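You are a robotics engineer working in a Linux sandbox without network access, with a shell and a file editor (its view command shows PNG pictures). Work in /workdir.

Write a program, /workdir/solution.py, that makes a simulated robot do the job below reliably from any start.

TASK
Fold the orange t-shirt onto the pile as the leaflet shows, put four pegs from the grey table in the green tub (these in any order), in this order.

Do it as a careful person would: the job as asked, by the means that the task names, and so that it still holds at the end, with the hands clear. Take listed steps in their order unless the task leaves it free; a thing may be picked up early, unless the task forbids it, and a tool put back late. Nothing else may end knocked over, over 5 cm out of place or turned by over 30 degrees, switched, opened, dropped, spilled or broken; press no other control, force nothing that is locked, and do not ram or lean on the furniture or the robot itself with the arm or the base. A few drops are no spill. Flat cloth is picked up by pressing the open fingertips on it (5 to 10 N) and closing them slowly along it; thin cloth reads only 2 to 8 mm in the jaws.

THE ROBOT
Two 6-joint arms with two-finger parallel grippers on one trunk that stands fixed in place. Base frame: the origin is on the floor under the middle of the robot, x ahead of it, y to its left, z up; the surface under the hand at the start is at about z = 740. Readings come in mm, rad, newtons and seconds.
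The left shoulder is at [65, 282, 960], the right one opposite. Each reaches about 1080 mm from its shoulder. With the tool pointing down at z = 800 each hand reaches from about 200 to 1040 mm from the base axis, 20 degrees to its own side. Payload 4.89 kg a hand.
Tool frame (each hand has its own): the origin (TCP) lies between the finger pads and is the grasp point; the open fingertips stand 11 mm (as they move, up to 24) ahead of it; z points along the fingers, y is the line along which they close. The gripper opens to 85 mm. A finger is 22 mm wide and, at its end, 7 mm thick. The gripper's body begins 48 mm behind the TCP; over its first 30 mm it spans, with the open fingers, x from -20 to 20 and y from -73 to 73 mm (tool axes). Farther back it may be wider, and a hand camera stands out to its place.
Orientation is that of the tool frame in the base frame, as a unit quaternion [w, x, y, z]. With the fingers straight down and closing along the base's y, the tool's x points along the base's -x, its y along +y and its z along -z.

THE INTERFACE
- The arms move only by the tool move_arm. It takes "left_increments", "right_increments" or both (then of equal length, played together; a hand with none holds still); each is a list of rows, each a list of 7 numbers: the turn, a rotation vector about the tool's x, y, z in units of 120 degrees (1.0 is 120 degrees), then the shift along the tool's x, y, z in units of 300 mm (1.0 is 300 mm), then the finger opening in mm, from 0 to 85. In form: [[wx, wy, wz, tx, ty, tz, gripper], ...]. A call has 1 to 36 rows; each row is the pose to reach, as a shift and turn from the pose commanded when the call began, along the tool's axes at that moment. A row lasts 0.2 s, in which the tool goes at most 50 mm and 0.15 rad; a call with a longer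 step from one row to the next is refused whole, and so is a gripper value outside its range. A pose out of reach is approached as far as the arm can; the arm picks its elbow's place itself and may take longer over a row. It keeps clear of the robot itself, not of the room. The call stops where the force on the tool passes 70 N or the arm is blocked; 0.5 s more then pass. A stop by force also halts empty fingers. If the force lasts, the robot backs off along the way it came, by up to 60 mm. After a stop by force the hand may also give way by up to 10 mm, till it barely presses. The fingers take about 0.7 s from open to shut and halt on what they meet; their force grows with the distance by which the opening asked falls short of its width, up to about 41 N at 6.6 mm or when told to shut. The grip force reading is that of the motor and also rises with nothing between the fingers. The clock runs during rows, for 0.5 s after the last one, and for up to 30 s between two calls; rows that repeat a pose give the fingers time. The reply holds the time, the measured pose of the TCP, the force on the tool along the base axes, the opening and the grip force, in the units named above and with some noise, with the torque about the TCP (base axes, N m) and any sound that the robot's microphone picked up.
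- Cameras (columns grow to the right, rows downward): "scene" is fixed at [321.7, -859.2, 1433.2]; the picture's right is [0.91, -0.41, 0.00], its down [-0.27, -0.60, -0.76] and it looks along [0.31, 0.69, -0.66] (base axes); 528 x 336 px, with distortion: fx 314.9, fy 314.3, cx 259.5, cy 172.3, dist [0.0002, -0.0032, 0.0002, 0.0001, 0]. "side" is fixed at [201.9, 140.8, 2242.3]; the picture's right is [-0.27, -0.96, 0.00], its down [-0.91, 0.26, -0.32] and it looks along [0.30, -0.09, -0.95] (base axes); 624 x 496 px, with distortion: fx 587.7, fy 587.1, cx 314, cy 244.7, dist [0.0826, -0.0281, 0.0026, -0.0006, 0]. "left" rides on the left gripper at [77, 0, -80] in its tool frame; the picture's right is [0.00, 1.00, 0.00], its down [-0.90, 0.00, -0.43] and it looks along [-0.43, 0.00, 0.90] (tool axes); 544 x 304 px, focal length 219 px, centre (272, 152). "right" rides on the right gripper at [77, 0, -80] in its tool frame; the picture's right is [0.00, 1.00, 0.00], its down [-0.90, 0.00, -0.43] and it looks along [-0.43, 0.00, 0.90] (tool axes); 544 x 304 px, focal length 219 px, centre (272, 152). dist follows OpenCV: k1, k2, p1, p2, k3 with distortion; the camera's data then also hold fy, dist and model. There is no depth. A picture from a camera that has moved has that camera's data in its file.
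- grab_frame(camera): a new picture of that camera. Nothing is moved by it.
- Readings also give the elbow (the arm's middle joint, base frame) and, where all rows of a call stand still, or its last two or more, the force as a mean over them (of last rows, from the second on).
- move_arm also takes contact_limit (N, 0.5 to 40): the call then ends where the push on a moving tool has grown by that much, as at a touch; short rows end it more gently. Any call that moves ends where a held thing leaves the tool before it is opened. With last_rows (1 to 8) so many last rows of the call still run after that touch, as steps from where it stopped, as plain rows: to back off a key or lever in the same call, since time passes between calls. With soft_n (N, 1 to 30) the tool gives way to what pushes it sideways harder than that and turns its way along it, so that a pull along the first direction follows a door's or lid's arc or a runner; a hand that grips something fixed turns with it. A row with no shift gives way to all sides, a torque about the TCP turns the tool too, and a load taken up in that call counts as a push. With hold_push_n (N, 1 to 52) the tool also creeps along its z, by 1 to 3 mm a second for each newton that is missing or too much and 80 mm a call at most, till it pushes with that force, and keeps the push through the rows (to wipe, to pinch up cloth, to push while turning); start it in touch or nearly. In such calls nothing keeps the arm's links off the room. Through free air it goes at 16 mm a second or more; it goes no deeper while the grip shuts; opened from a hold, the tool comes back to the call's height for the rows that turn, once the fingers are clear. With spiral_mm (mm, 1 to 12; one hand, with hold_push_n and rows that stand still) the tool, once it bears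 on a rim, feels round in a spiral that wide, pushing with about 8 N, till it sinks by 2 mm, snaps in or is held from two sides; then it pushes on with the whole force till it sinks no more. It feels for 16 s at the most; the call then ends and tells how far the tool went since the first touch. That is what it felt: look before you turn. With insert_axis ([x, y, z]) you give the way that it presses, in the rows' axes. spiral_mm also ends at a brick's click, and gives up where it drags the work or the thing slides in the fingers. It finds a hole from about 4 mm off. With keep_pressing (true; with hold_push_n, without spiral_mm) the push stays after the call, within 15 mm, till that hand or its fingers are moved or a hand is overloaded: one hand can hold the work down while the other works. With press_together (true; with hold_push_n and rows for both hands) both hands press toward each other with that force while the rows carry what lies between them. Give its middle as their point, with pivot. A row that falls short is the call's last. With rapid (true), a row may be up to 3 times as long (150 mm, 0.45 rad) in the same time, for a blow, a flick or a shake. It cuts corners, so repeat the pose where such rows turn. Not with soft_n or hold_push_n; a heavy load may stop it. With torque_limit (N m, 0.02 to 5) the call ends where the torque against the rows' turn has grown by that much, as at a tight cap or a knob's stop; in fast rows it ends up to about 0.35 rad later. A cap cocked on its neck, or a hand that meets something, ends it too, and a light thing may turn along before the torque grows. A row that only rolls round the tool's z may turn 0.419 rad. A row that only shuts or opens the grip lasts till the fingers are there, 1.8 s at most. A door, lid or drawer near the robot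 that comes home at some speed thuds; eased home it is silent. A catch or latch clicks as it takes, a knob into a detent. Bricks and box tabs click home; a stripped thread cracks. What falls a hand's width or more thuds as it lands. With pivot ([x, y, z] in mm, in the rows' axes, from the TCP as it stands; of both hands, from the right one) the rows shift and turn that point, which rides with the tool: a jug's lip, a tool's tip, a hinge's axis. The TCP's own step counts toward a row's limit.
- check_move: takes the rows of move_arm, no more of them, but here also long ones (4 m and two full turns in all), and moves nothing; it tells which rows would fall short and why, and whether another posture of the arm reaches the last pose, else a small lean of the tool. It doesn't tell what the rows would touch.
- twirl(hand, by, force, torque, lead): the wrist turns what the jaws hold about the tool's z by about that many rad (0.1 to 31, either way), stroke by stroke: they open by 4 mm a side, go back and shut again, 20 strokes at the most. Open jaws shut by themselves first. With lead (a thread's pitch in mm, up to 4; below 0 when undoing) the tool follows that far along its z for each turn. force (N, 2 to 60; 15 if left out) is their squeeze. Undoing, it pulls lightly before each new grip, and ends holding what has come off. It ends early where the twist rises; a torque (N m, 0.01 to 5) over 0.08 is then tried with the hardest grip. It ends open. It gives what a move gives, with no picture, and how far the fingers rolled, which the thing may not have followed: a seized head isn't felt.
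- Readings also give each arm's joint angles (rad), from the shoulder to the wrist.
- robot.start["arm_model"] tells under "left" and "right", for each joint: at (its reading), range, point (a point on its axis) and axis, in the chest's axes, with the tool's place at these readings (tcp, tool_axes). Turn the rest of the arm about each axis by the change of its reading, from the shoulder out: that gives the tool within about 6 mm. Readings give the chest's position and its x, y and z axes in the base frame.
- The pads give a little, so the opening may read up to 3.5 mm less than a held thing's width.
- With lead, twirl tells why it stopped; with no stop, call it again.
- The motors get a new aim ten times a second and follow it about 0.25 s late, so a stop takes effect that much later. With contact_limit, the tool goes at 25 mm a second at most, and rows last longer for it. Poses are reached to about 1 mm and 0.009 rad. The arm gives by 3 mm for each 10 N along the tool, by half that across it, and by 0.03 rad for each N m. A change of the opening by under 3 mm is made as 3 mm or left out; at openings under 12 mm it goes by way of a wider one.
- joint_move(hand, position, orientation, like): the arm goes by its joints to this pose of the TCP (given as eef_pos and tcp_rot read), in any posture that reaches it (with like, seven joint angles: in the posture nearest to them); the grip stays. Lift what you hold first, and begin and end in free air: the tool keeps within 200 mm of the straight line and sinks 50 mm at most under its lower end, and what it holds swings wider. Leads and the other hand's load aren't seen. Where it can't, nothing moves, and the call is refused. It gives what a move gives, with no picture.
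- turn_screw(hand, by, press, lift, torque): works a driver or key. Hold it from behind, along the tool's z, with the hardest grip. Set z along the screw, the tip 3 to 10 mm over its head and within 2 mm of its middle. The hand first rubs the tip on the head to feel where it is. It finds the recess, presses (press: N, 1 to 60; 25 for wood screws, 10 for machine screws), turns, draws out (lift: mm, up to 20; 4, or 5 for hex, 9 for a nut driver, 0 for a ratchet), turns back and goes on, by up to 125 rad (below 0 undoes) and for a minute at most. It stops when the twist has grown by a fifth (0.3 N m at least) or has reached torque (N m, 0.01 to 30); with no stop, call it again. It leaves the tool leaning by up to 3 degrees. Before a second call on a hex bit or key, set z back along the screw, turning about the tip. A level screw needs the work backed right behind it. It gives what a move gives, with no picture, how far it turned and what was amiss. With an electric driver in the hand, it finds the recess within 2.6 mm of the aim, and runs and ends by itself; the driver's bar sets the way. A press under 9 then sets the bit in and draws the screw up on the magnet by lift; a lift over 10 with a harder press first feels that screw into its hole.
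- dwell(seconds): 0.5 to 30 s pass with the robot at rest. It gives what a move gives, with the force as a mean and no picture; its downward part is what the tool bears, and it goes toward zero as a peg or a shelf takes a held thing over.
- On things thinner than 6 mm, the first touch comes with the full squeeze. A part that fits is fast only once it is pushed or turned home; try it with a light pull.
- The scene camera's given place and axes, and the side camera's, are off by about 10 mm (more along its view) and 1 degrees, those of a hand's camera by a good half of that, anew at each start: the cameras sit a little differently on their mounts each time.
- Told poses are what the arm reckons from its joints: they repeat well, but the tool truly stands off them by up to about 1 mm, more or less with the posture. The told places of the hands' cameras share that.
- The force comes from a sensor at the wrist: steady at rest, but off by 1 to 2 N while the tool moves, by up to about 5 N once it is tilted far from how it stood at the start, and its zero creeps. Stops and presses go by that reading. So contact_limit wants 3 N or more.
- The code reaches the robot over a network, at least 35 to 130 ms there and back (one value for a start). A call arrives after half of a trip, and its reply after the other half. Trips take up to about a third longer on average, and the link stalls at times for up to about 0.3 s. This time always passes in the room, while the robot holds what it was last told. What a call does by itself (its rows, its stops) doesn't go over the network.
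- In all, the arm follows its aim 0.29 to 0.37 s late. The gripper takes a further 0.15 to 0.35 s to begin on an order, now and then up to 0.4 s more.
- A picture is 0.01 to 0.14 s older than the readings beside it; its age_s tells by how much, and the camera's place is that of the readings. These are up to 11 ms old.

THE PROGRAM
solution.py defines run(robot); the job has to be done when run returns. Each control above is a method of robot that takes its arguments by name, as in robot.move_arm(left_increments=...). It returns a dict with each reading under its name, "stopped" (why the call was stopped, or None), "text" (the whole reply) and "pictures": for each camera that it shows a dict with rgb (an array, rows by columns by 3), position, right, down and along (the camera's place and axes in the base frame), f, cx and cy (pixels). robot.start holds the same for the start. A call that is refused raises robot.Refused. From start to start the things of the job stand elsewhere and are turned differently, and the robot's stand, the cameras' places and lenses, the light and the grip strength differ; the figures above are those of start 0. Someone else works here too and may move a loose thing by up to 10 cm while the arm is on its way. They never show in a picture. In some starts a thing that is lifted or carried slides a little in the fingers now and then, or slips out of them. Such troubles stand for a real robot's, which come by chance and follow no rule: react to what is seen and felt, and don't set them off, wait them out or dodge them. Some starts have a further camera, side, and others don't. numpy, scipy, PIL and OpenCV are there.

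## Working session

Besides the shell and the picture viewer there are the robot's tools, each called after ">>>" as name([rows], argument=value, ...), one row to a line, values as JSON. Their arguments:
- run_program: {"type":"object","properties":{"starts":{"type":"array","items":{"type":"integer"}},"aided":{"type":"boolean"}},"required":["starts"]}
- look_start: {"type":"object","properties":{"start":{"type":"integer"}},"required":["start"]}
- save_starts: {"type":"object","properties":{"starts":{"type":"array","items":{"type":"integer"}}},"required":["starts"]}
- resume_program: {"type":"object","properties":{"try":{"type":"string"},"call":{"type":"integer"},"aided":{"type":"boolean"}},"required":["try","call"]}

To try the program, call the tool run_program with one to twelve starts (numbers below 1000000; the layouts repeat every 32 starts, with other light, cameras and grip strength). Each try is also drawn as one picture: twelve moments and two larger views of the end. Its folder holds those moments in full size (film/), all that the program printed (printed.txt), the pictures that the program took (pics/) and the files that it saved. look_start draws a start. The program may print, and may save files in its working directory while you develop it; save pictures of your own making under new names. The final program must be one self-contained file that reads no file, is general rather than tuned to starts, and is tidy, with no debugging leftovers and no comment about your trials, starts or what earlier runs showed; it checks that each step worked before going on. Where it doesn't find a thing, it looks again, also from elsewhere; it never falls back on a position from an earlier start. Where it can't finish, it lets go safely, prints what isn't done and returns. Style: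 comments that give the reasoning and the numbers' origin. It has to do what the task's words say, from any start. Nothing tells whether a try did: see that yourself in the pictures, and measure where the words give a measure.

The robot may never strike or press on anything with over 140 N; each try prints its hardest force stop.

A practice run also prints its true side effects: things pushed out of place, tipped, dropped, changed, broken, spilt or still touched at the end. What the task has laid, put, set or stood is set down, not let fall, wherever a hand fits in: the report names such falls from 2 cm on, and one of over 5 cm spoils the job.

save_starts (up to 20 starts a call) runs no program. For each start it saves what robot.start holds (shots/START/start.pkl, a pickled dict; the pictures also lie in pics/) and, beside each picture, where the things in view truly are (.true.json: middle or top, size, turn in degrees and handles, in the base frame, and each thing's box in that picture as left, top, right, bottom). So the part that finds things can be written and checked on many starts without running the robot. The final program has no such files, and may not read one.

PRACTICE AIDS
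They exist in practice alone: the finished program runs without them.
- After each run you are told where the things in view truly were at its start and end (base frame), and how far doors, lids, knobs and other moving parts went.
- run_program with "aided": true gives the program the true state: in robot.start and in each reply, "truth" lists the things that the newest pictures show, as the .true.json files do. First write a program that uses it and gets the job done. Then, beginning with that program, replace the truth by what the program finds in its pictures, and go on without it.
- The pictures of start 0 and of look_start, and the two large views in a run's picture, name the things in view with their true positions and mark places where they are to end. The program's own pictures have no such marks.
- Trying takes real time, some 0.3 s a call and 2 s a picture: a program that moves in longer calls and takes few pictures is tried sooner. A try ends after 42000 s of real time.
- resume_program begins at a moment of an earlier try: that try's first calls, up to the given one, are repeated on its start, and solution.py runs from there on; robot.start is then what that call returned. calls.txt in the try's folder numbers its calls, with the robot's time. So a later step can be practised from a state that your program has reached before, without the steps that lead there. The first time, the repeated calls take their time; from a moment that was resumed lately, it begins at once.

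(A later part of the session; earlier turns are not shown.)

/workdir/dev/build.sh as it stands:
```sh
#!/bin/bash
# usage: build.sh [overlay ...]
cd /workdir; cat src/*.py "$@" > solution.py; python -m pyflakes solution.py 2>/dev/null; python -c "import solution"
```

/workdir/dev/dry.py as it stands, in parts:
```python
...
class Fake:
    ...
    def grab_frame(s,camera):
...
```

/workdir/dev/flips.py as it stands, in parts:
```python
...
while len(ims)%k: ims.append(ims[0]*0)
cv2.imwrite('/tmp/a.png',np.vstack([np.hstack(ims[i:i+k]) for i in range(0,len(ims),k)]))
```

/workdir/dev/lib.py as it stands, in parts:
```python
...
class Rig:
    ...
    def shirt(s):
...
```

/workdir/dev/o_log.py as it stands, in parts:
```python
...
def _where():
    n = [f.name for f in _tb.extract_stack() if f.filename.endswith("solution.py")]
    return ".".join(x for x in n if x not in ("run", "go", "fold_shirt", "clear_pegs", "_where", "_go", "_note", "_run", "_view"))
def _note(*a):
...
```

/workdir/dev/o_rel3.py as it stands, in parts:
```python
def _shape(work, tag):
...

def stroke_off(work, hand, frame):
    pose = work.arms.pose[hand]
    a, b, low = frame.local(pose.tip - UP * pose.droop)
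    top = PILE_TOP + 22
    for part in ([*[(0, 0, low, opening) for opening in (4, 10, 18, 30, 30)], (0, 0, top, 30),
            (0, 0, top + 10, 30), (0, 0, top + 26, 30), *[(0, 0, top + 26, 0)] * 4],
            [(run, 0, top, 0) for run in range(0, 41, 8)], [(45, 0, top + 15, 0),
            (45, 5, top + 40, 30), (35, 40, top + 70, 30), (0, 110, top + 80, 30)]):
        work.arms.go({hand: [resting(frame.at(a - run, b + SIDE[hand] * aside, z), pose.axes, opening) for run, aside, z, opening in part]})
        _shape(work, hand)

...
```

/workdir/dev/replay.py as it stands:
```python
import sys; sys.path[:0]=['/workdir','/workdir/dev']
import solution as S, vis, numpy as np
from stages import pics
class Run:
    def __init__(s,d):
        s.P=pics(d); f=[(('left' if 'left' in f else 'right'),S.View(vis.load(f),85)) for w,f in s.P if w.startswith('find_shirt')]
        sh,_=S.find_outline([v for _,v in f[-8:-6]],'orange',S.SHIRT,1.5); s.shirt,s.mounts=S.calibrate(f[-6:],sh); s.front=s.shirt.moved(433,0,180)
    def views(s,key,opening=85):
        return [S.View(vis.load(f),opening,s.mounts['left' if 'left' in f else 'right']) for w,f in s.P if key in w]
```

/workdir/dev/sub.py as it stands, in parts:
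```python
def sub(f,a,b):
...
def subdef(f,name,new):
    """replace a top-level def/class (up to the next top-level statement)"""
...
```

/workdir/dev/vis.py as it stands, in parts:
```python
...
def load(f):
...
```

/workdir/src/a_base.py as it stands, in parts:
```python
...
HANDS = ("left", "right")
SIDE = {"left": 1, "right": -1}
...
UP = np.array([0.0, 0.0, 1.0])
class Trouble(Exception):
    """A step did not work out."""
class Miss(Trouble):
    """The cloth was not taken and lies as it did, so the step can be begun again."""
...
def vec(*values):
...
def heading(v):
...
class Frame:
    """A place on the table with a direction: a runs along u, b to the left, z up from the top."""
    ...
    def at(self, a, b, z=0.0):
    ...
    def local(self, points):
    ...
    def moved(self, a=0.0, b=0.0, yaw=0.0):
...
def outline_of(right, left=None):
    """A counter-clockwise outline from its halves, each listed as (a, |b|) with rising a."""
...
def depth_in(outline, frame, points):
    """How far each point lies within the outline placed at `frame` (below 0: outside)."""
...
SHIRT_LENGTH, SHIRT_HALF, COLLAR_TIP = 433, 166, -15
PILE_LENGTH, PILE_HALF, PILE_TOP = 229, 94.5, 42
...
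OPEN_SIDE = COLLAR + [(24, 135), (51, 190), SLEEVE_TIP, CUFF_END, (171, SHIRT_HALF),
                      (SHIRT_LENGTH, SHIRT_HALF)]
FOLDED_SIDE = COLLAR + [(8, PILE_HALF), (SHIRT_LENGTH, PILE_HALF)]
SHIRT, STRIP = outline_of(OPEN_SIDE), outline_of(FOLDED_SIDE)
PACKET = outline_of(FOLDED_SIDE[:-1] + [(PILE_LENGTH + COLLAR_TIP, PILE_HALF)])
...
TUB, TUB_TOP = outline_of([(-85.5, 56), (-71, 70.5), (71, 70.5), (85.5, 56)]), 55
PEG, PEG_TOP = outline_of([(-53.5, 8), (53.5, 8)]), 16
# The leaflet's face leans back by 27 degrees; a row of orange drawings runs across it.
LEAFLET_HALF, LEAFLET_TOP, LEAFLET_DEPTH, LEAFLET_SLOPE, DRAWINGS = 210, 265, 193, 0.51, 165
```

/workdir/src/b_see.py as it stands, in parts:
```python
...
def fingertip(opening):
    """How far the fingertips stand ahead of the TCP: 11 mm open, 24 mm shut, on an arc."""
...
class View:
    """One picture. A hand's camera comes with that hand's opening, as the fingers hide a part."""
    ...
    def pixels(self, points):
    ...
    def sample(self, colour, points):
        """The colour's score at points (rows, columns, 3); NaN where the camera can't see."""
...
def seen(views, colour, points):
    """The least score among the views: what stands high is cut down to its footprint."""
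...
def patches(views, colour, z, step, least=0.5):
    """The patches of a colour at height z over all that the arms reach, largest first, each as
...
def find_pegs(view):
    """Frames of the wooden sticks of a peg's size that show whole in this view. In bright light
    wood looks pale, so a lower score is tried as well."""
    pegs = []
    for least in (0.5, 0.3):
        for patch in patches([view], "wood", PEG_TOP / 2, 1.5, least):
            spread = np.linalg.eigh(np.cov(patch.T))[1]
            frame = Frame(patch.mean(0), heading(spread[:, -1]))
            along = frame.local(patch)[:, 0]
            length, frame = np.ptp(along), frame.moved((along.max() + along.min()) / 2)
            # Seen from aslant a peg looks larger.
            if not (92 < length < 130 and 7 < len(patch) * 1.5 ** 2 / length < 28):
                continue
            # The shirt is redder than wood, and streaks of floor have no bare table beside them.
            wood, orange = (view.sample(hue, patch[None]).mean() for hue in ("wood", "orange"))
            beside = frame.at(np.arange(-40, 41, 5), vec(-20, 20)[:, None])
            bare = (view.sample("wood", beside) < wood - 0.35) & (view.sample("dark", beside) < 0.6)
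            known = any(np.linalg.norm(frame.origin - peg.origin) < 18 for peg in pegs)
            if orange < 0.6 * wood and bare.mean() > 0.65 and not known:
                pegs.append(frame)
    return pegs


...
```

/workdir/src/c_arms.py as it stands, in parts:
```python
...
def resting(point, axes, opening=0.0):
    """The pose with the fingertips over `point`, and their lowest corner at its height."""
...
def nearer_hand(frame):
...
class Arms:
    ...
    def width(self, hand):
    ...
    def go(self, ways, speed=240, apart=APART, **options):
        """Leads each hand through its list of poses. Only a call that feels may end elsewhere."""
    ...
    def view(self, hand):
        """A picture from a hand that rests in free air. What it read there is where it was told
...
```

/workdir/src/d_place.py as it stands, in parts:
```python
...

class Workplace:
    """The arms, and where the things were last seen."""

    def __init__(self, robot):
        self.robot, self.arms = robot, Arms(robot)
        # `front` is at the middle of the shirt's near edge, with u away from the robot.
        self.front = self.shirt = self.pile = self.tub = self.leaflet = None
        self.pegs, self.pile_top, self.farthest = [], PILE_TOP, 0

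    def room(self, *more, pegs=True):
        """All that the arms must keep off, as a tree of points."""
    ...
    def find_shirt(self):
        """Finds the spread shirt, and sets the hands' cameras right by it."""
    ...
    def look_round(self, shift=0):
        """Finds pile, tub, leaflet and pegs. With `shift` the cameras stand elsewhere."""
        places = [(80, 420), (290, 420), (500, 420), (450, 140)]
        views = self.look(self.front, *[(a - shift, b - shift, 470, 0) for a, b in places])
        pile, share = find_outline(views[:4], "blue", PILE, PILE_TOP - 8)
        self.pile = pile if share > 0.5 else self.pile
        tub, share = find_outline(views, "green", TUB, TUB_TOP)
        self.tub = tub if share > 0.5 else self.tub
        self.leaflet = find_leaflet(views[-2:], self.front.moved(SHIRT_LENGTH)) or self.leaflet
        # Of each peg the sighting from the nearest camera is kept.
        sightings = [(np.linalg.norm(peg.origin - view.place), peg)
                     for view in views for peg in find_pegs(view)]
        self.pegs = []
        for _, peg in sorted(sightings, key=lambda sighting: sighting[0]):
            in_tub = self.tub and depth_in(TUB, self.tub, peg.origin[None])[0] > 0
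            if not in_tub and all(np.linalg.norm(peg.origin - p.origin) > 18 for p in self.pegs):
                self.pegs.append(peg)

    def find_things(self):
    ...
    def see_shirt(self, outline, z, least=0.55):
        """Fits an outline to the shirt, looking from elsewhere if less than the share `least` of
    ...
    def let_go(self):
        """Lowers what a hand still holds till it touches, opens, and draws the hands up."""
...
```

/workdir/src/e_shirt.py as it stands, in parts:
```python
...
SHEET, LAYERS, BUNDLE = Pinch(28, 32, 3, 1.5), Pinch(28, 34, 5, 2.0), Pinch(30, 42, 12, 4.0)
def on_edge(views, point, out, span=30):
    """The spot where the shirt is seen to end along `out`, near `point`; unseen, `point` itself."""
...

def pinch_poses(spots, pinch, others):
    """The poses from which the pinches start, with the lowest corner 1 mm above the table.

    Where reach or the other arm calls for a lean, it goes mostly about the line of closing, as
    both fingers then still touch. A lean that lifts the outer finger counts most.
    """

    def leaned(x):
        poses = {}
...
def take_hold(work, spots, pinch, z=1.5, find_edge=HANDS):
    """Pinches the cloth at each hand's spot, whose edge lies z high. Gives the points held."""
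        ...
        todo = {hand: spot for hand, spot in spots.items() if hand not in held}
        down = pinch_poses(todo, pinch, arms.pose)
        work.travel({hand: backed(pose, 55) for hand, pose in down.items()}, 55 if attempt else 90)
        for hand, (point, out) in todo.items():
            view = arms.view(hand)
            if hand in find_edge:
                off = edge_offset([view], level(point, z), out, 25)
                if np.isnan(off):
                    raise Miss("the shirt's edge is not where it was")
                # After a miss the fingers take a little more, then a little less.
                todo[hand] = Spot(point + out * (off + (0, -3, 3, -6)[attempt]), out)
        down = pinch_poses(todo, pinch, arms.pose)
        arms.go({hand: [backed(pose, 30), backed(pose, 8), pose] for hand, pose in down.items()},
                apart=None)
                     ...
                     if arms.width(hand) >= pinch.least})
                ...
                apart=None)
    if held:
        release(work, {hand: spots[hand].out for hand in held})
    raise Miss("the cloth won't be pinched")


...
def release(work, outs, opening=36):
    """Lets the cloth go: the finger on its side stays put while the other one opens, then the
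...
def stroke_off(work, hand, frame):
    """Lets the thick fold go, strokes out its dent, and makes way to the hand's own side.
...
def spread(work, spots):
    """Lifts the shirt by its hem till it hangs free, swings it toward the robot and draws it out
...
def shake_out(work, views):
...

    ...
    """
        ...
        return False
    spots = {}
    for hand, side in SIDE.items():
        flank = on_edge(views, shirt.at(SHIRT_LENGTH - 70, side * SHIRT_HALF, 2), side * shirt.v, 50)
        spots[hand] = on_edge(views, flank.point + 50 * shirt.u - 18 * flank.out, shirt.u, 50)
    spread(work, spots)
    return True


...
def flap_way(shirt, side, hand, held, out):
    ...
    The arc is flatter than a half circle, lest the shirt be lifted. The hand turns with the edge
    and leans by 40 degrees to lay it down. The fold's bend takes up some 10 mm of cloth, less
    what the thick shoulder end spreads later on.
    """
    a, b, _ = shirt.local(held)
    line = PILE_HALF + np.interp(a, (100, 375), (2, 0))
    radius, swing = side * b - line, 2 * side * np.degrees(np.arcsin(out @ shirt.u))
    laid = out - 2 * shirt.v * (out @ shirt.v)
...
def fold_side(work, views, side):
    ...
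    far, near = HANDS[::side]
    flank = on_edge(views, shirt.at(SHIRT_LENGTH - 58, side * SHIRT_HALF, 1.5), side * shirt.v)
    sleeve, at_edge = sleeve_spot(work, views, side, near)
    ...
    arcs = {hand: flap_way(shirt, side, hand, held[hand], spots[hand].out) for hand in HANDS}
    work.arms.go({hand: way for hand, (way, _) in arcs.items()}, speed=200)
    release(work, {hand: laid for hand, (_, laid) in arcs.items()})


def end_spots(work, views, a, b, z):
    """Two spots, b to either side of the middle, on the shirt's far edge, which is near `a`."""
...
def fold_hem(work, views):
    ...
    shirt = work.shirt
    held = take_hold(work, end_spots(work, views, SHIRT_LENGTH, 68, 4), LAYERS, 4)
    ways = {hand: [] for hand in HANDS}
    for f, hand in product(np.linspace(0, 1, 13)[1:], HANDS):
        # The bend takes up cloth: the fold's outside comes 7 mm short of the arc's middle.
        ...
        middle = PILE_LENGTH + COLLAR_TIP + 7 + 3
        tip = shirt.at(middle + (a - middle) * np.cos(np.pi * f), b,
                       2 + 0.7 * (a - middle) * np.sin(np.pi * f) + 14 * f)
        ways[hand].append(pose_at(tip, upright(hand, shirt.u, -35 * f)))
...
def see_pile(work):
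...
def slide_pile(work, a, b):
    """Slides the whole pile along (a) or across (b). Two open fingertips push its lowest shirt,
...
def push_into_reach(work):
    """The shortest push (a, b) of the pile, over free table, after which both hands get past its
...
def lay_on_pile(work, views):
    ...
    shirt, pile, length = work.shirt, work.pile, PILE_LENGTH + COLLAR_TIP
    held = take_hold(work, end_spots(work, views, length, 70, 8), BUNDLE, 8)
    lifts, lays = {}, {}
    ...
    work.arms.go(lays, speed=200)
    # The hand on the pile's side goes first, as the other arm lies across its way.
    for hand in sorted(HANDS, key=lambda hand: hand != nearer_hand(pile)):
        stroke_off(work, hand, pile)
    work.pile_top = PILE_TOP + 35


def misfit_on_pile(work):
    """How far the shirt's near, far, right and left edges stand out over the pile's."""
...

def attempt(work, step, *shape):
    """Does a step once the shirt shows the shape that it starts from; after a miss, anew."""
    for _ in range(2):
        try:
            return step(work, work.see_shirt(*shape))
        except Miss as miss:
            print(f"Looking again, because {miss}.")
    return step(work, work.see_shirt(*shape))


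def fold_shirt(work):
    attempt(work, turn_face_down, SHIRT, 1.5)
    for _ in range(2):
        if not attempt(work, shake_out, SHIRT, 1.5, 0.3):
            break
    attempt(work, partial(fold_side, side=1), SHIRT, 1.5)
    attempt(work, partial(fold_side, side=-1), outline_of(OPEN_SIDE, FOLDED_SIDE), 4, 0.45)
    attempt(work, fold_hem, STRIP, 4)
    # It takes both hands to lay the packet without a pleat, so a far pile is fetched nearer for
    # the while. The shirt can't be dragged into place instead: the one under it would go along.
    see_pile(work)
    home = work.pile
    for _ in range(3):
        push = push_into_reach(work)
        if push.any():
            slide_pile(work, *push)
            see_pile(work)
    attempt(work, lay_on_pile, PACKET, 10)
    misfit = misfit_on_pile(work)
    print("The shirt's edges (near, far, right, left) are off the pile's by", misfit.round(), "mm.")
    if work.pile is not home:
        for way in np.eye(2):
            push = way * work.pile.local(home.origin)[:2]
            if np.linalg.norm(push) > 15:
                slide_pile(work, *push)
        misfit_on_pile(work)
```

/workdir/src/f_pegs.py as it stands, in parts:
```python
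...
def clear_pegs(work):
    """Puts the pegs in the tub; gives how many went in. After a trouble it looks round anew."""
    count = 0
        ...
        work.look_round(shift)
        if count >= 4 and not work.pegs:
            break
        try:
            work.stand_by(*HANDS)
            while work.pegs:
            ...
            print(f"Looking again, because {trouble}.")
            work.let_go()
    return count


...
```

>>> resume_program(try="029_start6", call=82, aided=true)

```text
start 6: the program ran to its end; ended at 155 s after 15 calls; force stops 0; side effects: none; picture: runs/031_start6/film.png
truly, at the start (base frame, mm): orange t-shirt middle [464.0, -46.0, 742.0], its own corners (two of the hem, then the upper outer ends) [[225.0, 110.0, 742.0], [240.0, -223.0, 742.0], [590.0, -293.0, 743.0], [567.0, 211.0, 743.0]], the middle of its top edge [667.0, -37.0, 742.0], 100% lying open; peg middle [654.0, 418.0, 748.0], turned 80.0 degrees; green tub top [398.0, 266.0, 743.0], turned -28.0 degrees; peg middle [937.0, -401.0, 748.0], turned -169.0 degrees; peg middle [938.0, 291.0, 748.0], turned -10.0 degrees; peg middle [795.0, -419.0, 748.0], turned -122.0 degrees; folded t-shirt middle [418.0, -466.0, 771.0], turned -82.0 degrees; folded t-shirt middle [420.0, -469.0, 750.0], turned -84.0 degrees; green tub middle [398.0, 266.0, 767.0], turned -28.0 degrees; leaflet middle [809.0, -69.0, 873.0], turned -89.0 degrees
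truly, at the end (base frame, mm): orange t-shirt middle [399.0, -466.0, 793.0], its own corners (two of the hem, then the upper outer ends) [[476.0, -407.0, 795.0], [502.0, -510.0, 788.0], [458.0, -454.0, 796.0], [447.0, -500.0, 802.0]], the middle of its top edge [511.0, -427.0, 783.0], 31% lying open; peg middle [654.0, 418.0, 748.0], turned 80.0 degrees; green tub top [398.0, 266.0, 743.0], turned -28.0 degrees; peg middle [937.0, -401.0, 748.0], turned -169.0 degrees; peg middle [938.0, 291.0, 748.0], turned -10.0 degrees; peg middle [795.0, -419.0, 748.0], turned -122.0 degrees; folded t-shirt middle [418.0, -466.0, 771.0], turned -82.0 degrees; folded t-shirt middle [420.0, -469.0, 750.0], turned -84.0 degrees
start {'l': ([-82, 68, 57], 6, [-1.3, -0.7, 4.4]), 'r': ([-84, -72, 57], 2, [0.0, 0.5, 2.4])} ([[92, -100], [93, 101], [-89, 93], [-88, -99]], 822.0)
right {'l': ([-83, 68, 57], 6, [-0.8, -0.4, 4.1]), 'r': ([-85, -72, 89], 2, [0.6, -0.3, -0.3])} ([[87, -105], [93, 102], [-89, 94], [-91, -96]], 824.0)
right {'l': ([-83, 68, 57], 6, [-0.9, -0.5, 4.0]), 'r': ([-125, -73, 63], 4, [0.8, -0.1, 0.1])} ([[87, -105], [92, 103], [-89, 94], [-105, -92]], 822.0)
right {'l': ([-82, 68, 57], 6, [-1.0, -0.4, 3.9]), 'r': ([-84, -183, 143], 11, [0.4, 0.0, -0.2])} ([[87, -105], [92, 103], [-89, 94], [-105, -92]], 822.0)
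left {'l': ([-82, 69, 90], 6, [-0.1, -0.2, -0.3]), 'r': ([-84, -183, 143], 11, [0.6, 0.2, 0.1])} ([[86, -105], [93, 102], [-115, 87], [-110, -95]], 813.0)
left {'l': ([-122, 69, 63], 14, [-0.1, -0.8, 0.2]), 'r': ([-84, -183, 143], 11, [0.5, 0.0, 0.2])} ([[90, -88], [80, 108], [-128, 87], [-110, -94]], 818.0)
left {'l': ([-82, 179, 145], 18, [-0.7, -1.1, 0.2]), 'r': ([-84, -183, 143], 11, [0.4, 0.1, 0.0])} ([[90, -89], [80, 110], [-127, 88], [-110, -94]], 817.0)
```

```bash
cd /workdir; python - <<'E'
s=open('dev/o_rel3.py').read()
i=s.index('def stroke_off')
s=s[:i]+'''
def _parts(work, hand, parts, home):
    frame, pose = work.pile, home[hand]
    a, b, low = frame.local(pose.tip - UP * pose.droop)
    for tag, part in parts:
        work.arms.go({hand: [resting(frame.at(a - run, b + SIDE[hand] * aside, low if z is None else z), pose.axes, opening) for run, aside, z, opening in part]})
        _shape(work, hand + " " + tag)
_top = 64
_OPEN = ("open", [*[(0, 0, None, opening) for opening in (4, 10, 18, 30, 30)], (0, 0, _top, 30), (0, 0, _top + 10, 30), (0, 0, _top + 26, 30), *[(0, 0, _top + 26, 0)] * 4])
def _brush(z): return (f"brush{z}", [(-5, 0, 90, 0)] + [(run, 0, z, 0) for run in range(-5, 41, 8)] + [(45, 0, 90, 0)])
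def run(robot):
    work = Workplace(robot); arms = work.arms
    work.pile = Frame((418.2, -464.1), 9.0)
    for h in HANDS: arms.pose[h] = arms.pose[h]._replace(opening=0.)
    home = dict(arms.pose)
    for h in ("right", "left"): _parts(work, h, [_OPEN], home)
    for z in (72, 68):
        for h in ("right", "left"): _parts(work, h, [_brush(z)], home)
'''
open('dev/o_rel3.py','w').write(s)
E
dev/build.sh dev/o_rel3.py
```

```text
(no output)
```

>>> resume_program(try="029_start6", call=82, aided=true)

```text
start 6: the program ran to its end; ended at 158 s after 12 calls; force stops 0; side effects: none; picture: runs/032_start6/film.png
truly, at the start (base frame, mm): orange t-shirt middle [464.0, -46.0, 742.0], its own corners (two of the hem, then the upper outer ends) [[225.0, 110.0, 742.0], [240.0, -223.0, 742.0], [590.0, -293.0, 743.0], [567.0, 211.0, 743.0]], the middle of its top edge [667.0, -37.0, 742.0], 100% lying open; peg middle [654.0, 418.0, 748.0], turned 80.0 degrees; green tub top [398.0, 266.0, 743.0], turned -28.0 degrees; peg middle [937.0, -401.0, 748.0], turned -169.0 degrees; peg middle [938.0, 291.0, 748.0], turned -10.0 degrees; peg middle [795.0, -419.0, 748.0], turned -122.0 degrees; folded t-shirt middle [418.0, -466.0, 771.0], turned -82.0 degrees; folded t-shirt middle [420.0, -469.0, 750.0], turned -84.0 degrees; green tub middle [398.0, 266.0, 767.0], turned -28.0 degrees; leaflet middle [809.0, -69.0, 873.0], turned -89.0 degrees
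truly, at the end (base frame, mm): orange t-shirt middle [403.0, -468.0, 793.0], its own corners (two of the hem, then the upper outer ends) [[482.0, -414.0, 791.0], [502.0, -510.0, 789.0], [459.0, -453.0, 795.0], [452.0, -504.0, 805.0]], the middle of its top edge [519.0, -436.0, 783.0], 31% lying open; peg middle [654.0, 418.0, 748.0], turned 80.0 degrees; green tub top [398.0, 266.0, 743.0], turned -28.0 degrees; peg middle [937.0, -401.0, 748.0], turned -169.0 degrees; peg middle [938.0, 291.0, 748.0], turned -10.0 degrees; peg middle [795.0, -419.0, 748.0], turned -122.0 degrees; folded t-shirt middle [418.0, -466.0, 771.0], turned -82.0 degrees; folded t-shirt middle [420.0, -469.0, 750.0], turned -84.0 degrees
right open {'l': ([-83, 68, 57], 6, [-0.8, -0.5, 4.0]), 'r': ([-85, -72, 89], 2, [0.5, -0.3, 0.0])} ([[86, -105], [93, 102], [-89, 94], [-91, -96]], 824.0)
left open {'l': ([-82, 69, 89], 6, [-0.1, -0.3, 0.0]), 'r': ([-85, -73, 89], 2, [0.4, -0.5, -0.1])} ([[86, -105], [93, 102], [-116, 87], [-110, -98]], 814.0)
right brush72 {'l': ([-82, 69, 89], 6, [0.0, -0.4, -0.2]), 'r': ([-129, -72, 89], 2, [0.4, -0.4, -0.4])} ([[86, -105], [93, 102], [-116, 87], [-110, -98]], 814.0)
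left brush72 {'l': ([-127, 69, 90], 25, [-0.9, -1.1, 0.9]), 'r': ([-129, -72, 89], 2, [0.3, -0.4, -0.1])} ([[86, -105], [93, 102], [-117, 87], [-110, -98]], 814.0)
right brush68 {'l': ([-127, 69, 89], 25, [-1.3, -1.1, 0.7]), 'r': ([-130, -73, 89], 2, [0.7, -0.1, -0.2])} ([[94, -99], [93, 102], [-118, 88], [-110, -98]], 814.0)
left brush68 {'l': ([-127, 68, 90], 23, [-1.5, -0.8, 0.2]), 'r': ([-130, -73, 89], 2, [0.3, -0.2, -0.5])} ([[86, -105], [93, 102], [-119, 88], [-110, -98]], 814.0)
```

```bash
cd /workdir; dev/build.sh dev/o_log.py; cat > /tmp/k.py <<'E'
import sys; sys.path[:0]=['/workdir','/workdir/dev']
from replay import *
import cv2
w=Run('runs/029_start18'); ims=[]
for k in (54,63):
    f=w.P[k-1][1]; v=S.View(vis.load(f),60,w.mounts['right']); print(k,f,[(p.origin.round(),round(p.yaw)) for p in S.find_pegs(v)]); ims.append(cv2.imread(f))
    for least in (.5,.3):
        for patch in S.patches([v],'wood',8,1.5,least):
            if np.linalg.norm(patch.mean(0)[:2]-(1110,-372))<80:
                sp=np.linalg.eigh(np.cov(patch.T))[1]; fr=S.Frame(patch.mean(0),S.heading(sp[:,-1])); L=np.ptp(fr.local(patch)[:,0])
                wood,orange=(v.sample(h,patch[None]).mean() for h in('wood','orange')); b=fr.at(np.arange(-40,41,5),S.vec(-20,20)[:,None])
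                print('  ',least,fr.origin.round(),round(L),round(len(patch)*2.25/L,1),round(wood,2),round(orange,2),((v.sample('wood',b)<wood-.35)&(v.sample('dark',b)<.6)).mean(1))
for k in range(77,85):
    f=w.P[k-1][1]; v=S.View(vis.load(f),85,w.mounts['left' if 'left' in f else 'right']); P=S.find_pegs(v); print(k,[(p.origin.round(),round(p.yaw)) for p in P])
    for p in P:
        if np.linalg.norm(p.origin[:2]-(560,405))>60:
            im=cv2.imread(f); u,vv=v.pixels(p.origin); cv2.circle(im,(int(u),int(vv)),25,(0,0,255),1); ims.append(im)
cv2.imwrite('/tmp/a.png',np.hstack(ims[:3]))
E
python /tmp/k.py
```

```text
54 runs/029_start18/pics/157_right.png []
   0.5 [1116. -368.  740.] 131 18.4 1.1 0.4 [1. 1.]
   0.3 [1117. -366.  740.] 137 19.6 1.03 0.38 [1. 1.]
63 runs/029_start18/pics/176_right.png [(array([1117., -366.,  740.]), 49)]
   0.5 [1115. -368.  740.] 130 18.6 1.1 0.4 [1. 1.]
   0.3 [1116. -367.  740.] 135 19.8 1.03 0.37 [1. 1.]
77 []
78 []
79 []
80 []
81 []
82 []
83 [(array([1056.,  174.,  740.]), 177)]
84 []
```

View /tmp/a.png

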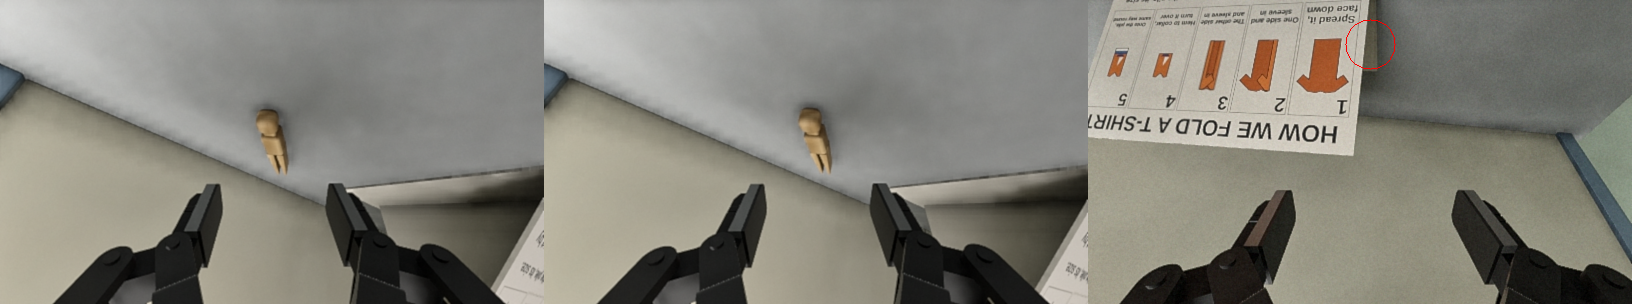

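```bash
cd /workdir; cat runs/0{1,2,3}*/printed.txt | sed 's/[-0-9.]\+/N/g' | sort | uniq -c | sort -rn | head -20 | cut -c1-200; grep -ho "stopped in row[^;]*" runs/*/log.txt | sed 's/[0-9]\+/N/g' | sort | uniq -c | cut -c1-200; grep -ho "\['[^]]*\]" runs/*/log.txt | sed 's/[-0-9.]\+/N/g' | cut -c1-120 | sort | uniq -c | sort -rn | head -20; python - <<'E'
import glob,re
# pick_peg re-approaches (a peg that was not where it had been seen)
for f in sorted(glob.glob('/workdir/runs/*/log.txt')):
    L=open(f).read().split('\n'); n=0
    for a,b,c in zip(L,L[1:],L[2:]):
        if 'pic' in a and 'pick_peg' in a and a.startswith('   pic') and 'pick_peg.travel' in b: n+=1
    if n: print(f,n)
E
```

```text
     42 The shirt is on the pile and the pegs are in the tubN
     29 stepN {'l': ([N, N, N], N, [N, N, N]), 'r': ([N, N, N], N, [N, N, N])} ([[N, N], [N, N], [N, N], [N, N]], N)
     12 Traceback (most recent call last):
     12 The shirt is not on the pile and the pegs are not in the tub: sides onlyN
     12 KeyError: 'left_eef_pos'
     12   File "solutionNpy", line N, in view
     12   File "solutionNpy", line N, in run
     12   File "solutionNpy", line N, in look
     12   File "solutionNpy", line N, in find_shirt
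     12   File "<frozen runpy>", line N, in _run_module_as_main
     12   File "<frozen runpy>", line N, in _run_code
     12     ~~~~~~~~~~~~~~~^^
     12     workNfind_shirt()
     12     views = selfNlook(Frame(middle, N), (N, N, N, N))
     12     views += [selfNarmsNview(hand) for hand in hands]
     12     selfNpose[hand] = selfNpose[hand]N_replace(place=vec(*selfNreply[hand + "_eef_pos"]))
     12     got = runpyNrun_path("solutionNpy")["run"](Robot())
     12               ~~~~~~~~~~~~~~^^^^^^
     12                                                           ~~~~~~~~~~^^^^^^^^^^^^^^^^^^^
      4 stopped in row N (left hand): the arm was blocked (arm near the other arm)
    356 stopped in row N (left hand): the force on the tool changed by as much as was asked
      4 stopped in row N (left hand): the held thing left the tool
    172 stopped in row N (right hand): the force on the tool changed by as much as was asked
      5 ['left hand out of reach, approached as far as the arm can: row N (row N: the arm would meet the other arm; short by N m
      2 ['stops so far: N']
      2 ['stopped in row N (left hand): the held thing left the tool; the commanded pose is now the measured one']
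      1 ['stops so far: N', 'stopped in row N (left hand): the arm was blocked (arm near the other arm); the commanded pose is n
      1 ['stops so far: N', "stopped in row N (right hand): the force on the tool changed by as much as was asked; the commanded
      1 ['stops so far: N', "stopped in row N (left hand): the force on the tool changed by as much as was asked; the commanded 
      1 ['right hand out of reach, approached as far as the arm can: row N (row N: the arm would meet the other arm; short by N 
```

```bash
cd /workdir; grep -n "held thing left" runs/*/log.txt | cut -c1-260; for f in $(grep -l "held thing left" runs/*/log.txt); do echo $f; cat $(dirname $f)/printed.txt | cut -c1-200 | head -5; done; grep -l "held thing left\|slipped" runs/*/printed.txt; grep -h "Looking again" runs/*/printed.txt | sort | uniq -c
```

```text
runs/016_start15/log.txt:83:140.7 2327s attempt.lay_on_pile.slide_off r tip[ 462 -531  141] err[-1.2 -0.8 -2.8] w29.5 f[0 0 0] stopped in row 15 (left hand): the held thing left the tool; the commanded pose is now the measured one ['stopped in row 15 (left han
runs/021_start14/log.txt:83:138.6 4235s attempt.lay_on_pile.stroke_off r tip[ 449 -628  143] err[-0.9 -0.  -1.9] w30.4 f[0 1 0] stopped in row 18 (left hand): the held thing left the tool; the commanded pose is now the measured one ['stopped in row 18 (left ha
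runs/016_start15/log.txt
The shirt is not on the pile and the pegs are not in the tub: a move ended early (stopped in row 15 (left hand): the held thing left the tool; the commanded pose is now the measured one).
runs/021_start14/log.txt
The shirt is not on the pile and the pegs are not in the tub: a move ended early (stopped in row 18 (left hand): the held thing left the tool; the commanded pose is now the measured one).
runs/005_start17/printed.txt
runs/016_start15/printed.txt
runs/017_start15/printed.txt
runs/021_start14/printed.txt
      1 Looking again, because a peg can't be reached.
      3 Looking again, because a peg is not where it was.
      1 Looking again, because the cloth won't be pinched.
      3 Looking again, because the shirt's edge is not where it was.
```

```bash
cd /workdir; cp -r src /tmp/src_029; python - <<'E'
import sys; sys.path.insert(0,'dev')
from sub import *
# --- base
subdef('a_base.py','Miss','')
sub('a_base.py','''LEAFLET_HALF, LEAFLET_TOP, LEAFLET_DEPTH, LEAFLET_SLOPE, DRAWINGS = 210, 265, 193, 0.51, 165
''','''LEAFLET_HALF, LEAFLET_TOP, LEAFLET_DEPTH, LEAFLET_SLOPE, DRAWINGS = 210, 265, 193, 0.51, 165
STAND = outline_of([(0, LEAFLET_HALF), (LEAFLET_DEPTH, LEAFLET_HALF)])
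''')
# --- pegs
sub('b_see.py','''            # Seen from aslant a peg looks larger.
            if not (92 < length < 130 and 7 < len(patch) * 1.5 ** 2 / length < 28):
''','''            # Seen from aslant, a peg's height adds to its length.
            ray = view.place - frame.origin
            longest = 122 + PEG_TOP * np.hypot(*ray[:2]) / ray[2]
            if not (92 < length < longest and 7 < len(patch) * 1.5 ** 2 / length < 28):
''')
sub('d_place.py','''        # Of each peg the sighting from the nearest camera is kept.
''','''        # Of each peg the sighting from the nearest camera is kept. Those in the tub are done, and
        # the leaflet's stand has a foot of the same colour.
''')
sub('d_place.py','''            in_tub = self.tub and depth_in(TUB, self.tub, peg.origin[None])[0] > 0
            if not in_tub and all(np.linalg.norm(peg.origin - p.origin) > 18 for p in self.pegs):
''','''            free = all(depth_in(outline, frame, peg.origin[None])[0] < -5
                       for outline, frame in ((TUB, self.tub), (STAND, self.leaflet)) if frame)
            if free and all(np.linalg.norm(peg.origin - p.origin) > 18 for p in self.pegs):
''')
# --- shirt
sub('e_shirt.py','''raise Miss("the shirt's edge is not where it was")''','''raise Trouble("the shirt's edge is not where it was")''')
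sub('e_shirt.py','''    if held:
        release(work, {hand: spots[hand].out for hand in held})
    raise Miss("the cloth won't be pinched")''','''    raise Trouble("the cloth won't be pinched")''')
sub('e_shirt.py','''def pinch_poses(spots''','''def corner_spots(shirt, views, length, half, z, inset):
    """Two spots on the shirt's far end, each `inset` from the side edge as it is seen there."""
    spots = {}
    for hand, side in SIDE.items():
        flank = on_edge(views, shirt.at(length - 40, side * half, z), side * shirt.v, 45)
        spots[hand] = on_edge(views, flank.point + 35 * shirt.u - inset * flank.out, shirt.u, 45)
    return spots


def pinch_poses(spots''')
sub('e_shirt.py','''    spots = {}
    for hand, side in SIDE.items():
        flank = on_edge(views, shirt.at(SHIRT_LENGTH - 70, side * SHIRT_HALF, 2), side * shirt.v, 50)
        spots[hand] = on_edge(views, flank.point + 50 * shirt.u - 18 * flank.out, shirt.u, 50)
    spread(work, spots)
''','''    spread(work, corner_spots(shirt, views, SHIRT_LENGTH, SHIRT_HALF, 2, 18))
''')
sub('e_shirt.py','''    and leans by 40 degrees to lay it down. The fold's bend takes up some 10 mm of cloth, less
    what the thick shoulder end spreads later on.
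    """
    a, b, _ = shirt.local(held)
    line = PILE_HALF + np.interp(a, (100, 375), (2, 0))
''','''    and leans by 40 degrees to lay it down. The fold's bend takes up 2 mm of the width.
    """
    a, b, _ = shirt.local(held)
    line = PILE_HALF + 2
''')
sub('e_shirt.py','SHIRT_LENGTH - 58, side','SHIRT_LENGTH - 28, side')
sub('e_shirt.py','''    work.arms.go({hand: way for hand, (way, _) in arcs.items()}, speed=200)
''','''    # The light body is easily dragged into pleats, so the cloth gets pauses to settle in.
    for stage in (slice(0, 3), slice(3, 5), slice(5, 7), slice(7, 10)):
        work.arms.go({hand: way[stage] for hand, (way, _) in arcs.items()}, speed=200)
''')
subdef('e_shirt.py','end_spots','')
sub('e_shirt.py','''    held = take_hold(work, end_spots(work, views, SHIRT_LENGTH, 68, 4), LAYERS, 4)
    ways = {hand: [] for hand in HANDS}
''','''    held = take_hold(work, corner_spots(shirt, views, SHIRT_LENGTH, PILE_HALF, 4, 25), LAYERS, 4)
    aside, ways = shirt.local(sum(held.values()) / 2)[1], {hand: [] for hand in HANDS}
''')
sub('e_shirt.py','''np.cos(np.pi * f), b,
''','''np.cos(np.pi * f), b - aside * f,
''')
sub('e_shirt.py','end_spots(work, views, length, 70, 8)','corner_spots(shirt, views, length, PILE_HALF, 8, 25)')
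sub('e_shirt.py','''    # The hand on the pile's side goes first, as the other arm lies across its way.
    for hand in sorted(HANDS, key=lambda hand: hand != nearer_hand(pile)):
        stroke_off(work, hand, pile)
    work.pile_top = PILE_TOP + 35
''','')
subdef('e_shirt.py','stroke_off','')
sub('e_shirt.py','''def misfit_on_pile(work):''','''def leave_packet(work):
    """Lets the thick fold go, and takes each hand off to its own side.

    The squeezed layers may cling to a fingertip. They come off as both fingers back away from
    them, and else as the fingers shut in the air.
    """
    arms, pile = work.arms, work.pile
    start = dict(arms.pose)

    def way(hand, *path):
        """Each point: the shift toward the robot and aside, the height, and the opening."""
        pose = start[hand]
        a, b, low = pile.local(pose.tip - UP * pose.droop)
        return [resting(pile.at(a - back, b + SIDE[hand] * aside, low + z), pose.axes, opening)
                for back, aside, z, opening in path]

    opens = [(0, 0, 0, opening) for opening in (4, 10, 18, 30, 30)]
    opens += [(0, 0, z, 30) for z in (8, 18, 34)] + [(0, 0, 34, 0)] * 4
    arms.go({hand: way(hand, *opens) for hand in HANDS})
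    _probe(work, "open")
    arms.go({hand: way(hand, *[(back, 0, 13, 0) for back in range(0, 41, 8)], (45, 0, 34, 0)) for hand in HANDS})
    _probe(work, "brush")
    # The hand on the pile's side goes first, as the other arm lies across its way.
    for hand in sorted(HANDS, key=lambda hand: hand != nearer_hand(pile)):
        arms.go({hand: way(hand, (35, 5, 48, 30), (25, 40, 78, 30), (0, 110, 88, 30))})
    work.pile_top = PILE_TOP + 35


def misfit_on_pile(work):''')
subdef('e_shirt.py','attempt','''
def attempt(work, step, *shape):
    """Does a step, provided that the shirt shows the shape that it starts from. After a miss or a
    slip the hands let go, and it begins anew on the same terms."""
    for _ in range(2):
        views = work.see_shirt(*shape)
        try:
            return step(work, views)
        except Trouble as trouble:
            print(f"Looking again, because {trouble}.")
            work.let_go()
    return step(work, work.see_shirt(*shape))
''')
subdef('e_shirt.py','fold_shirt','''
def fold_shirt(work):
    """The leaflet's steps up to the packet, which then lies face down."""
    attempt(work, turn_face_down, SHIRT, 1.5)
    for _ in range(2):
        if not attempt(work, shake_out, SHIRT, 1.5, 0.3):
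            break
    attempt(work, partial(fold_side, side=1), SHIRT, 1.5)
    attempt(work, partial(fold_side, side=-1), outline_of(OPEN_SIDE, FOLDED_SIDE), 4, 0.45)
    attempt(work, fold_hem, STRIP, 4)


def pile_shirt(work):
    """It takes both hands to lay the packet without a pleat, so a far pile is fetched nearer for
    the while. The shirt can't be dragged into place instead: the one under it would go along."""
    see_pile(work)
    home = work.pile
    for _ in range(3):
        push = push_into_reach(work)
        if push.any():
            work.undone.add(PILE_ASTRAY)
            slide_pile(work, *push)
            see_pile(work)
    attempt(work, lay_on_pile, PACKET, 10)
    leave_packet(work)
    misfit = misfit_on_pile(work)
    print("The shirt's edges (near, far, right, left) are off the pile's by", misfit.round(), "mm.")
    if np.abs(misfit).max() <= 25:
        work.undone.remove(SHIRT_UNDONE)
    for _ in range(4):
        off = work.pile.local(home.origin)[:2]
        if np.abs(off).max() < 15:
            work.undone.discard(PILE_ASTRAY)
            break
        # The pile is hidden now, so the shirt on it tells how far it has come.
        slide_pile(work, *off * (np.abs(off) == np.abs(off).max()))
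        near, far, right, left = misfit_on_pile(work) - misfit
        work.pile = work.pile.moved((far - near) / 2, (left - right) / 2)
''')
sub('d_place.py','''class Workplace:
    """The arms, and where the things were last seen."""
''','''SHIRT_UNDONE = "the shirt does not lie neatly on the pile"
PEGS_UNDONE = "not all pegs are in the tub"
PILE_ASTRAY = "the pile is not back in its place"


class Workplace:
    """The arms, where the things were last seen, and what is still to be done."""
''')
sub('d_place.py','''self.farthest = [], PILE_TOP, 0
''','''self.farthest = [], PILE_TOP, 0
        self.undone = {SHIRT_UNDONE, PEGS_UNDONE}
''')
sub('f_pegs.py','''    """Puts the pegs in the tub; gives how many went in. After a trouble it looks round anew."""''','''    """Puts the pegs in the tub, till four went in and a look round shows none on the table."""''')
sub('f_pegs.py','''        if count >= 4 and not work.pegs:
            break
''','''        if count >= 4 and not work.pegs:
            work.undone.remove(PEGS_UNDONE)
            return
''')
sub('f_pegs.py','''            work.let_go()
    return count
''','''            work.let_go()
    raise Trouble(f"{count} pegs went in and {len(work.pegs)} more are to be seen")
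''')
subdef('f_pegs.py','run','''
def run(robot):
    work = Workplace(robot)
    try:
        work.find_shirt()
        work.find_things()
        fold_shirt(work)
        pile_shirt(work)
        clear_pegs(work)
    except (Trouble, robot.Refused) as trouble:
        print(f"Giving up, because {trouble}.")
        try:
            work.let_go()
        except (Trouble, robot.Refused) as trouble:
            print(f"The hands could not be drawn clear: {trouble}.")
    if work.undone:
        print(f"Not done: {'; '.join(sorted(work.undone))}.")
    else:
        print("The shirt is on the pile and the pegs are in the tub.")
''')
E
cat >> dev/o_log.py <<'E'
def _probe(work, tag):
    r = work.robot.grab_frame(camera="scene"); P = work.pile
    for t in r.get("truth", []):
        if "orange" in t["name"]:
            c = P.local(np.array([list(c[:2]) + [740] for c in t["corners"]]))[:, :2].round().astype(int).tolist()
            _note("PROBE", tag, sorted(c, key=lambda p: (p[0] > 0, p[1])), t["top_z"])
E
sed -i 's/"fold_shirt", "clear_pegs"/"fold_shirt", "pile_shirt", "clear_pegs"/' dev/o_log.py
dev/build.sh dev/o_log.py; cat dev/dry.py dev/dryall.sh dev/leaves.py
```

```text
"""fake robot: kinematics, flat rendering and a state machine for the cloth"""
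import sys,pickle,io,contextlib,os,traceback; sys.path[:0]=['/workdir','/workdir/dev']
import numpy as np, cv2
from scipy.spatial.transform import Rotation as Rot
import solution as S, lib
from solution import Frame, vec, TABLE
from truth import truth
LEAF=pickle.load(open('/workdir/dev/leaf.pkl','rb')) if os.path.exists('/workdir/dev/leaf.pkl') else {}
def world(i):
    T=truth(i); F=lib.true_frame(T); front=Frame(F.o,F.yaw)
    p=sorted(lib.truth_of(T,'folded t-shirt'),key=lambda t:-t['centre'][2])
    pile=Frame(p[0]['centre'],p[0]['yaw']+90) if p else front.moved(170,-385,-5)
    t=lib.truth_of(T,'green tub')[0]
    leaf=Frame(LEAF[i][:2],LEAF[i][2]) if i in LEAF else front.moved(490,0 if i not in (8,12,27) else -60)
    return front,pile,Frame(t['centre'],t['yaw']),leaf,[Frame(p['centre'],p['yaw']) for p in lib.truth_of(T,'peg')]
LAST={}; _pp=S.pinch_poses
def pp(spots,*a): LAST.update(spots); return _pp(spots,*a)
S.pinch_poses=pp
class Fake:
    class Refused(Exception): pass
    def __init__(s,i):
        s.start=pickle.load(open(f'/workdir/shots/{i}/start.pkl','rb')); s.r=dict(s.start); s.r['stopped']=None; s.r['text']=''
        s.front,s.pile,s.tub,s.leaf,s.pegs=world(i); s.shirt=s.front.moved(433,0,180); s.stage=0; s.shape=S.SHIRT; s.z=1.5
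        s.n=0; s.rows=0; s.pics=0; s.log={}; s.hold={h:None for h in S.HANDS}; s.pose={h:S.Pose(vec(*s.r[h+'_eef_pos']),lib.qmat(s.r[h+'_tcp_rot']),85.) for h in S.HANDS}
        s.notes=[]; s.mkroom()
    def mkroom(s):
        w=S.Workplace.__new__(S.Workplace); w.pegs=[]; w.farthest=0; w.pile,w.tub,w.leaflet,w.pile_top=s.pile,s.tub,s.leaf,42
        d=w.room().data; d=d[(S.depth_in(S.TUB,s.tub,d)<5)]; s.room=S.cKDTree(d[d[:,0]<d[:,0].max()-.1])
    def where(s):
        n=[f.name for f in traceback.extract_stack() if f.filename.endswith('solution.py')]
        return '.'.join(x[:9] for x in n if x not in('run','go','fold_shirt','clear_pegs','move_peg'))
    def note(s,k,v): s.log[k]=min(s.log.get(k,(999,'')),(round(v),s.where()))
    def move_arm(s,left_increments=None,right_increments=None,**kw):
        s.n+=1; rows={h:r for h,r in (('left',left_increments),('right',right_increments)) if r}; p0=dict(s.pose); k=3 if kw.get('rapid') else 1
        n=len(next(iter(rows.values()))); assert n<=36 and all(len(r)==n for r in rows.values()); s.rows+=n+3
        for j in range(n):
            for h in rows:
                r=rows[h][j]; a=p0[h]; q=S.Pose(a.place+a.axes@np.array(r[3:6])*300,a.axes@Rot.from_rotvec(np.array(r[:3])*np.radians(120)).as_matrix(),r[6]); o=s.pose[h]
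                assert np.linalg.norm(q.place-o.place)<=50*k and Rot.from_matrix(q.axes.T@o.axes).magnitude()<=.15*k,(s.n,h,'step')
                s.pose[h]=q; s.note('reach',S.spare_reach(h,q))
                if 'slide_pil' in s.where() and 'travel' not in s.where() and q.tip[2]<TABLE+20:
                    ab=s.pile.local(q.tip)[:2]; pen=vec(124.5,104.5)-abs(ab); k_=np.argmin(pen)
                    if pen.min()>0:
                        d=np.eye(2)[k_]*-np.sign(ab)*pen; s.pile=s.pile.moved(*d); s.slid=getattr(s,'slid',0)+d; s.most=max(getattr(s,'most',d),s.slid,key=np.linalg.norm); s.mkroom(); s.note('pushtilt',-S.tilt(q))
                        if s.stage==5: s.shirt=s.pile.moved(99.5,0,180)
                else: s.note('room',S.clearance(s.room,h,q if isinstance(s.hold[h],tuple) else q._replace(opening=max(q.opening,.1))))
                _,_,ahead,left=S.arm_plane(h,q); e=np.cross(q.axes[:,2],left); roll=np.degrees(np.arctan2(np.cross(-e,q.axes[:,0])@q.axes[:,2],-e@q.axes[:,0])); s.note('roll',175-abs(roll))
                if q.opening<1 and s.hold[h] is None:
                    if 'hold_push_n' in kw: s.hold[h]='cloth'; s.note('pinchlean',-S.tilt(q)); o_=LAST[h].out; yz=np.degrees(np.arcsin(S.outward(q,o_)[2])); (abs(q.axes[2,0])>.1 or yz>-1 or (s.stage in(1,2) and abs(o_@s.shirt.u)>.7)) and s.notes.append(f"{s.stage}{h[0]}{np.degrees(np.arcsin(q.axes[2,0])):.0f}/{yz:.0f}{'U' if s.stage in(1,2) and abs(o_@s.shirt.u)>.7 else ''}")
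                    for p in s.pegs:
                        if np.linalg.norm(p.origin-q.tip)<25 and s.hold[h] is None and 'hold_push_n' not in kw: s.hold[h]=(p,q); S.tilt(q)>8 and s.notes.append(f"P{h[0]}{S.tilt(q):.0f}")
                    if isinstance(s.hold[h],tuple): s.pegs.remove(s.hold[h][0])
            H=[h for h in S.HANDS if s.hold[h]=='cloth']
            if len(H)==2 or (H and s.stage==4):
                if s.stage==4:
                    s.note('laylean',-max(S.tilt(s.pose[h]) for h in H))
                    s.note('far',-s.pile.local(s.pose['right'].tip)[0]); s.aside=len(H)
                if all(s.pose[h].opening>10 for h in H):
                    s.hold={h:None for h in S.HANDS}; s.stage+=1; mid=(s.pose['left'].tip+s.pose['right'].tip)/2
                    if s.stage==1: s.shirt=s.front.moved(-8,s.front.local(mid)[1]); s.notes.append(f"shift{s.front.local(mid)[1]:.0f}")
                    if s.stage==2: s.shape=S.outline_of(S.OPEN_SIDE,S.FOLDED_SIDE); s.z=3
                    if s.stage==3: s.shape=S.STRIP
                    if s.stage==4: s.shape=S.PACKET; s.z=9
                    if s.stage==5: s.shirt=s.pile.moved(99.5,0,180); s.z=54; s.aside==1 and s.notes.append('ONE')
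            for h in rows:
                if isinstance(s.hold[h],tuple) and s.pose[h].opening>20:
                    p,g=s.hold[h]; q=s.pose[h]; M=q.axes@g.axes.T; s.pegs.append(Frame(q.tip+M@(p.origin-g.tip),S.heading(M@p.u))); s.hold[h]=None
            s.note('gap',S.gap(s.pose))
        for h in rows:
            q=s.pose[h]; x=Rot.from_matrix(q.axes).as_quat(); s.r[h+'_eef_pos']=list(q.place); s.r[h+'_tcp_rot']=[x[3],*x[:3]]
            s.r[h+'_grip_width']=q.opening if s.hold[h] is None else 6. if s.hold[h]=='cloth' else 14.
        return dict(s.r)
    def grab_frame(s,camera):
        s.pics+=1; q=s.pose[camera]; ax=q.axes@S.CAMERA_AXES; pos=q.place+q.axes@S.CAMERA; im=np.full((304*2,544*2,3),150,np.uint8)
        def poly(P,c):
            d=(P-pos)@ax
            c2=[]
            for p,n in zip(d,np.roll(d,-1,0)):
                if p[2]>20: c2.append(p)
                if (p[2]>20)!=(n[2]>20): c2.append(p+(n-p)*(20-p[2])/(n[2]-p[2]))
            if len(c2)<3: return
            d=np.array(c2)
            cv2.fillPoly(im,[np.round((d[:,:2]/d[:,2:]*438+(543.5,303.5))*8).astype(np.int32)],c,shift=3)
        O=(225,118,58)
        if s.stage<5: poly(s.shirt.at(*s.shape.T,s.z),O)
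        if s.stage==0: poly(s.shirt.at(*(S.PILE*.4+(170,0)).T,2),(230,230,230))
        for z in (0,34): poly(s.pile.at(*S.PILE.T,z),(70,110,170))
        if s.stage==5: poly(s.shirt.at(*s.shape.T,s.z),O)
        for z in (0,20,40,55): poly(s.tub.at(*(S.TUB*(.86+.14*z/55)).T,z),(50,120,50))
        for p in s.pegs: poly(p.at(*S.PEG.T,8),(190,155,105))
        face=lambda b,z:s.leaf.at(.51*np.array(z),b,z)
        poly(face([-210,210,210,-210],[0,0,265,265]),(235,235,235))
        for b,w in zip((165,82,0,-82,-165),(33,26,14,14,14)): poly(face([b-w,b+w,b+w,b-w],[145,145,185,185]),O)
        r={}; r['pictures']={camera:dict(rgb=cv2.resize(im,(544,304),interpolation=cv2.INTER_AREA),position=pos,right=ax[:,0],down=ax[:,1],along=ax[:,2],f=219,cx=272,cy=152)}
        return r
if __name__=='__main__':
    for i in map(int,sys.argv[1:]):
        f=Fake(i); out=io.StringIO()
        with contextlib.redirect_stdout(out): S.run(f)
        txt=[l for l in out.getvalue().split('\n') if l and 'are off the' not in l and 'is on the pile and the pegs' not in l and not l.startswith('#')]
        bad={k:v if k in('gap','room','reach','roll') else v[0] for k,v in f.log.items() if (k=='far' and v[0]>-150) or v[0]<dict(gap=12,room=4,reach=-4,roll=25,pinchlean=-999,laylean=-45,far=-999,pushtilt=99)[k]}
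        print(i,f.n,bad,' '.join(f.notes),f'slid{f.most.round()}/{f.slid.round()}' if hasattr(f,'slid') else '',txt,flush=True)
#!/bin/bash
cd /workdir; export OMP_NUM_THREADS=1 OPENBLAS_NUM_THREADS=1
L=${@:-$(seq 0 31)}; echo $L | tr ' ' '\n' | xargs -P2 -n2 python dev/dry.py > /tmp/dry.txt 2>&1; sort -n /tmp/dry.txt | cut -c1-330
import sys; sys.path[:0]=['/workdir','/workdir/dev']
from replay import *
import pickle,glob,os
L={}
for d in sorted(glob.glob('runs/01[1-9]_start*')+glob.glob('runs/0[2-9]*_start*')):
    i=int(d.split('start')[1])%32
    if i in L or not os.path.exists(d+'/log.txt'): continue
    try:
        R=Run(d); V=R.views('look_round'); l=S.find_leaflet(V[6:8],R.front.moved(433)); L[i]=(*l.origin[:2],l.yaw)
    except Exception as e: pass
print(sorted(L)); pickle.dump(L,open('dev/leaf.pkl','wb'))
```

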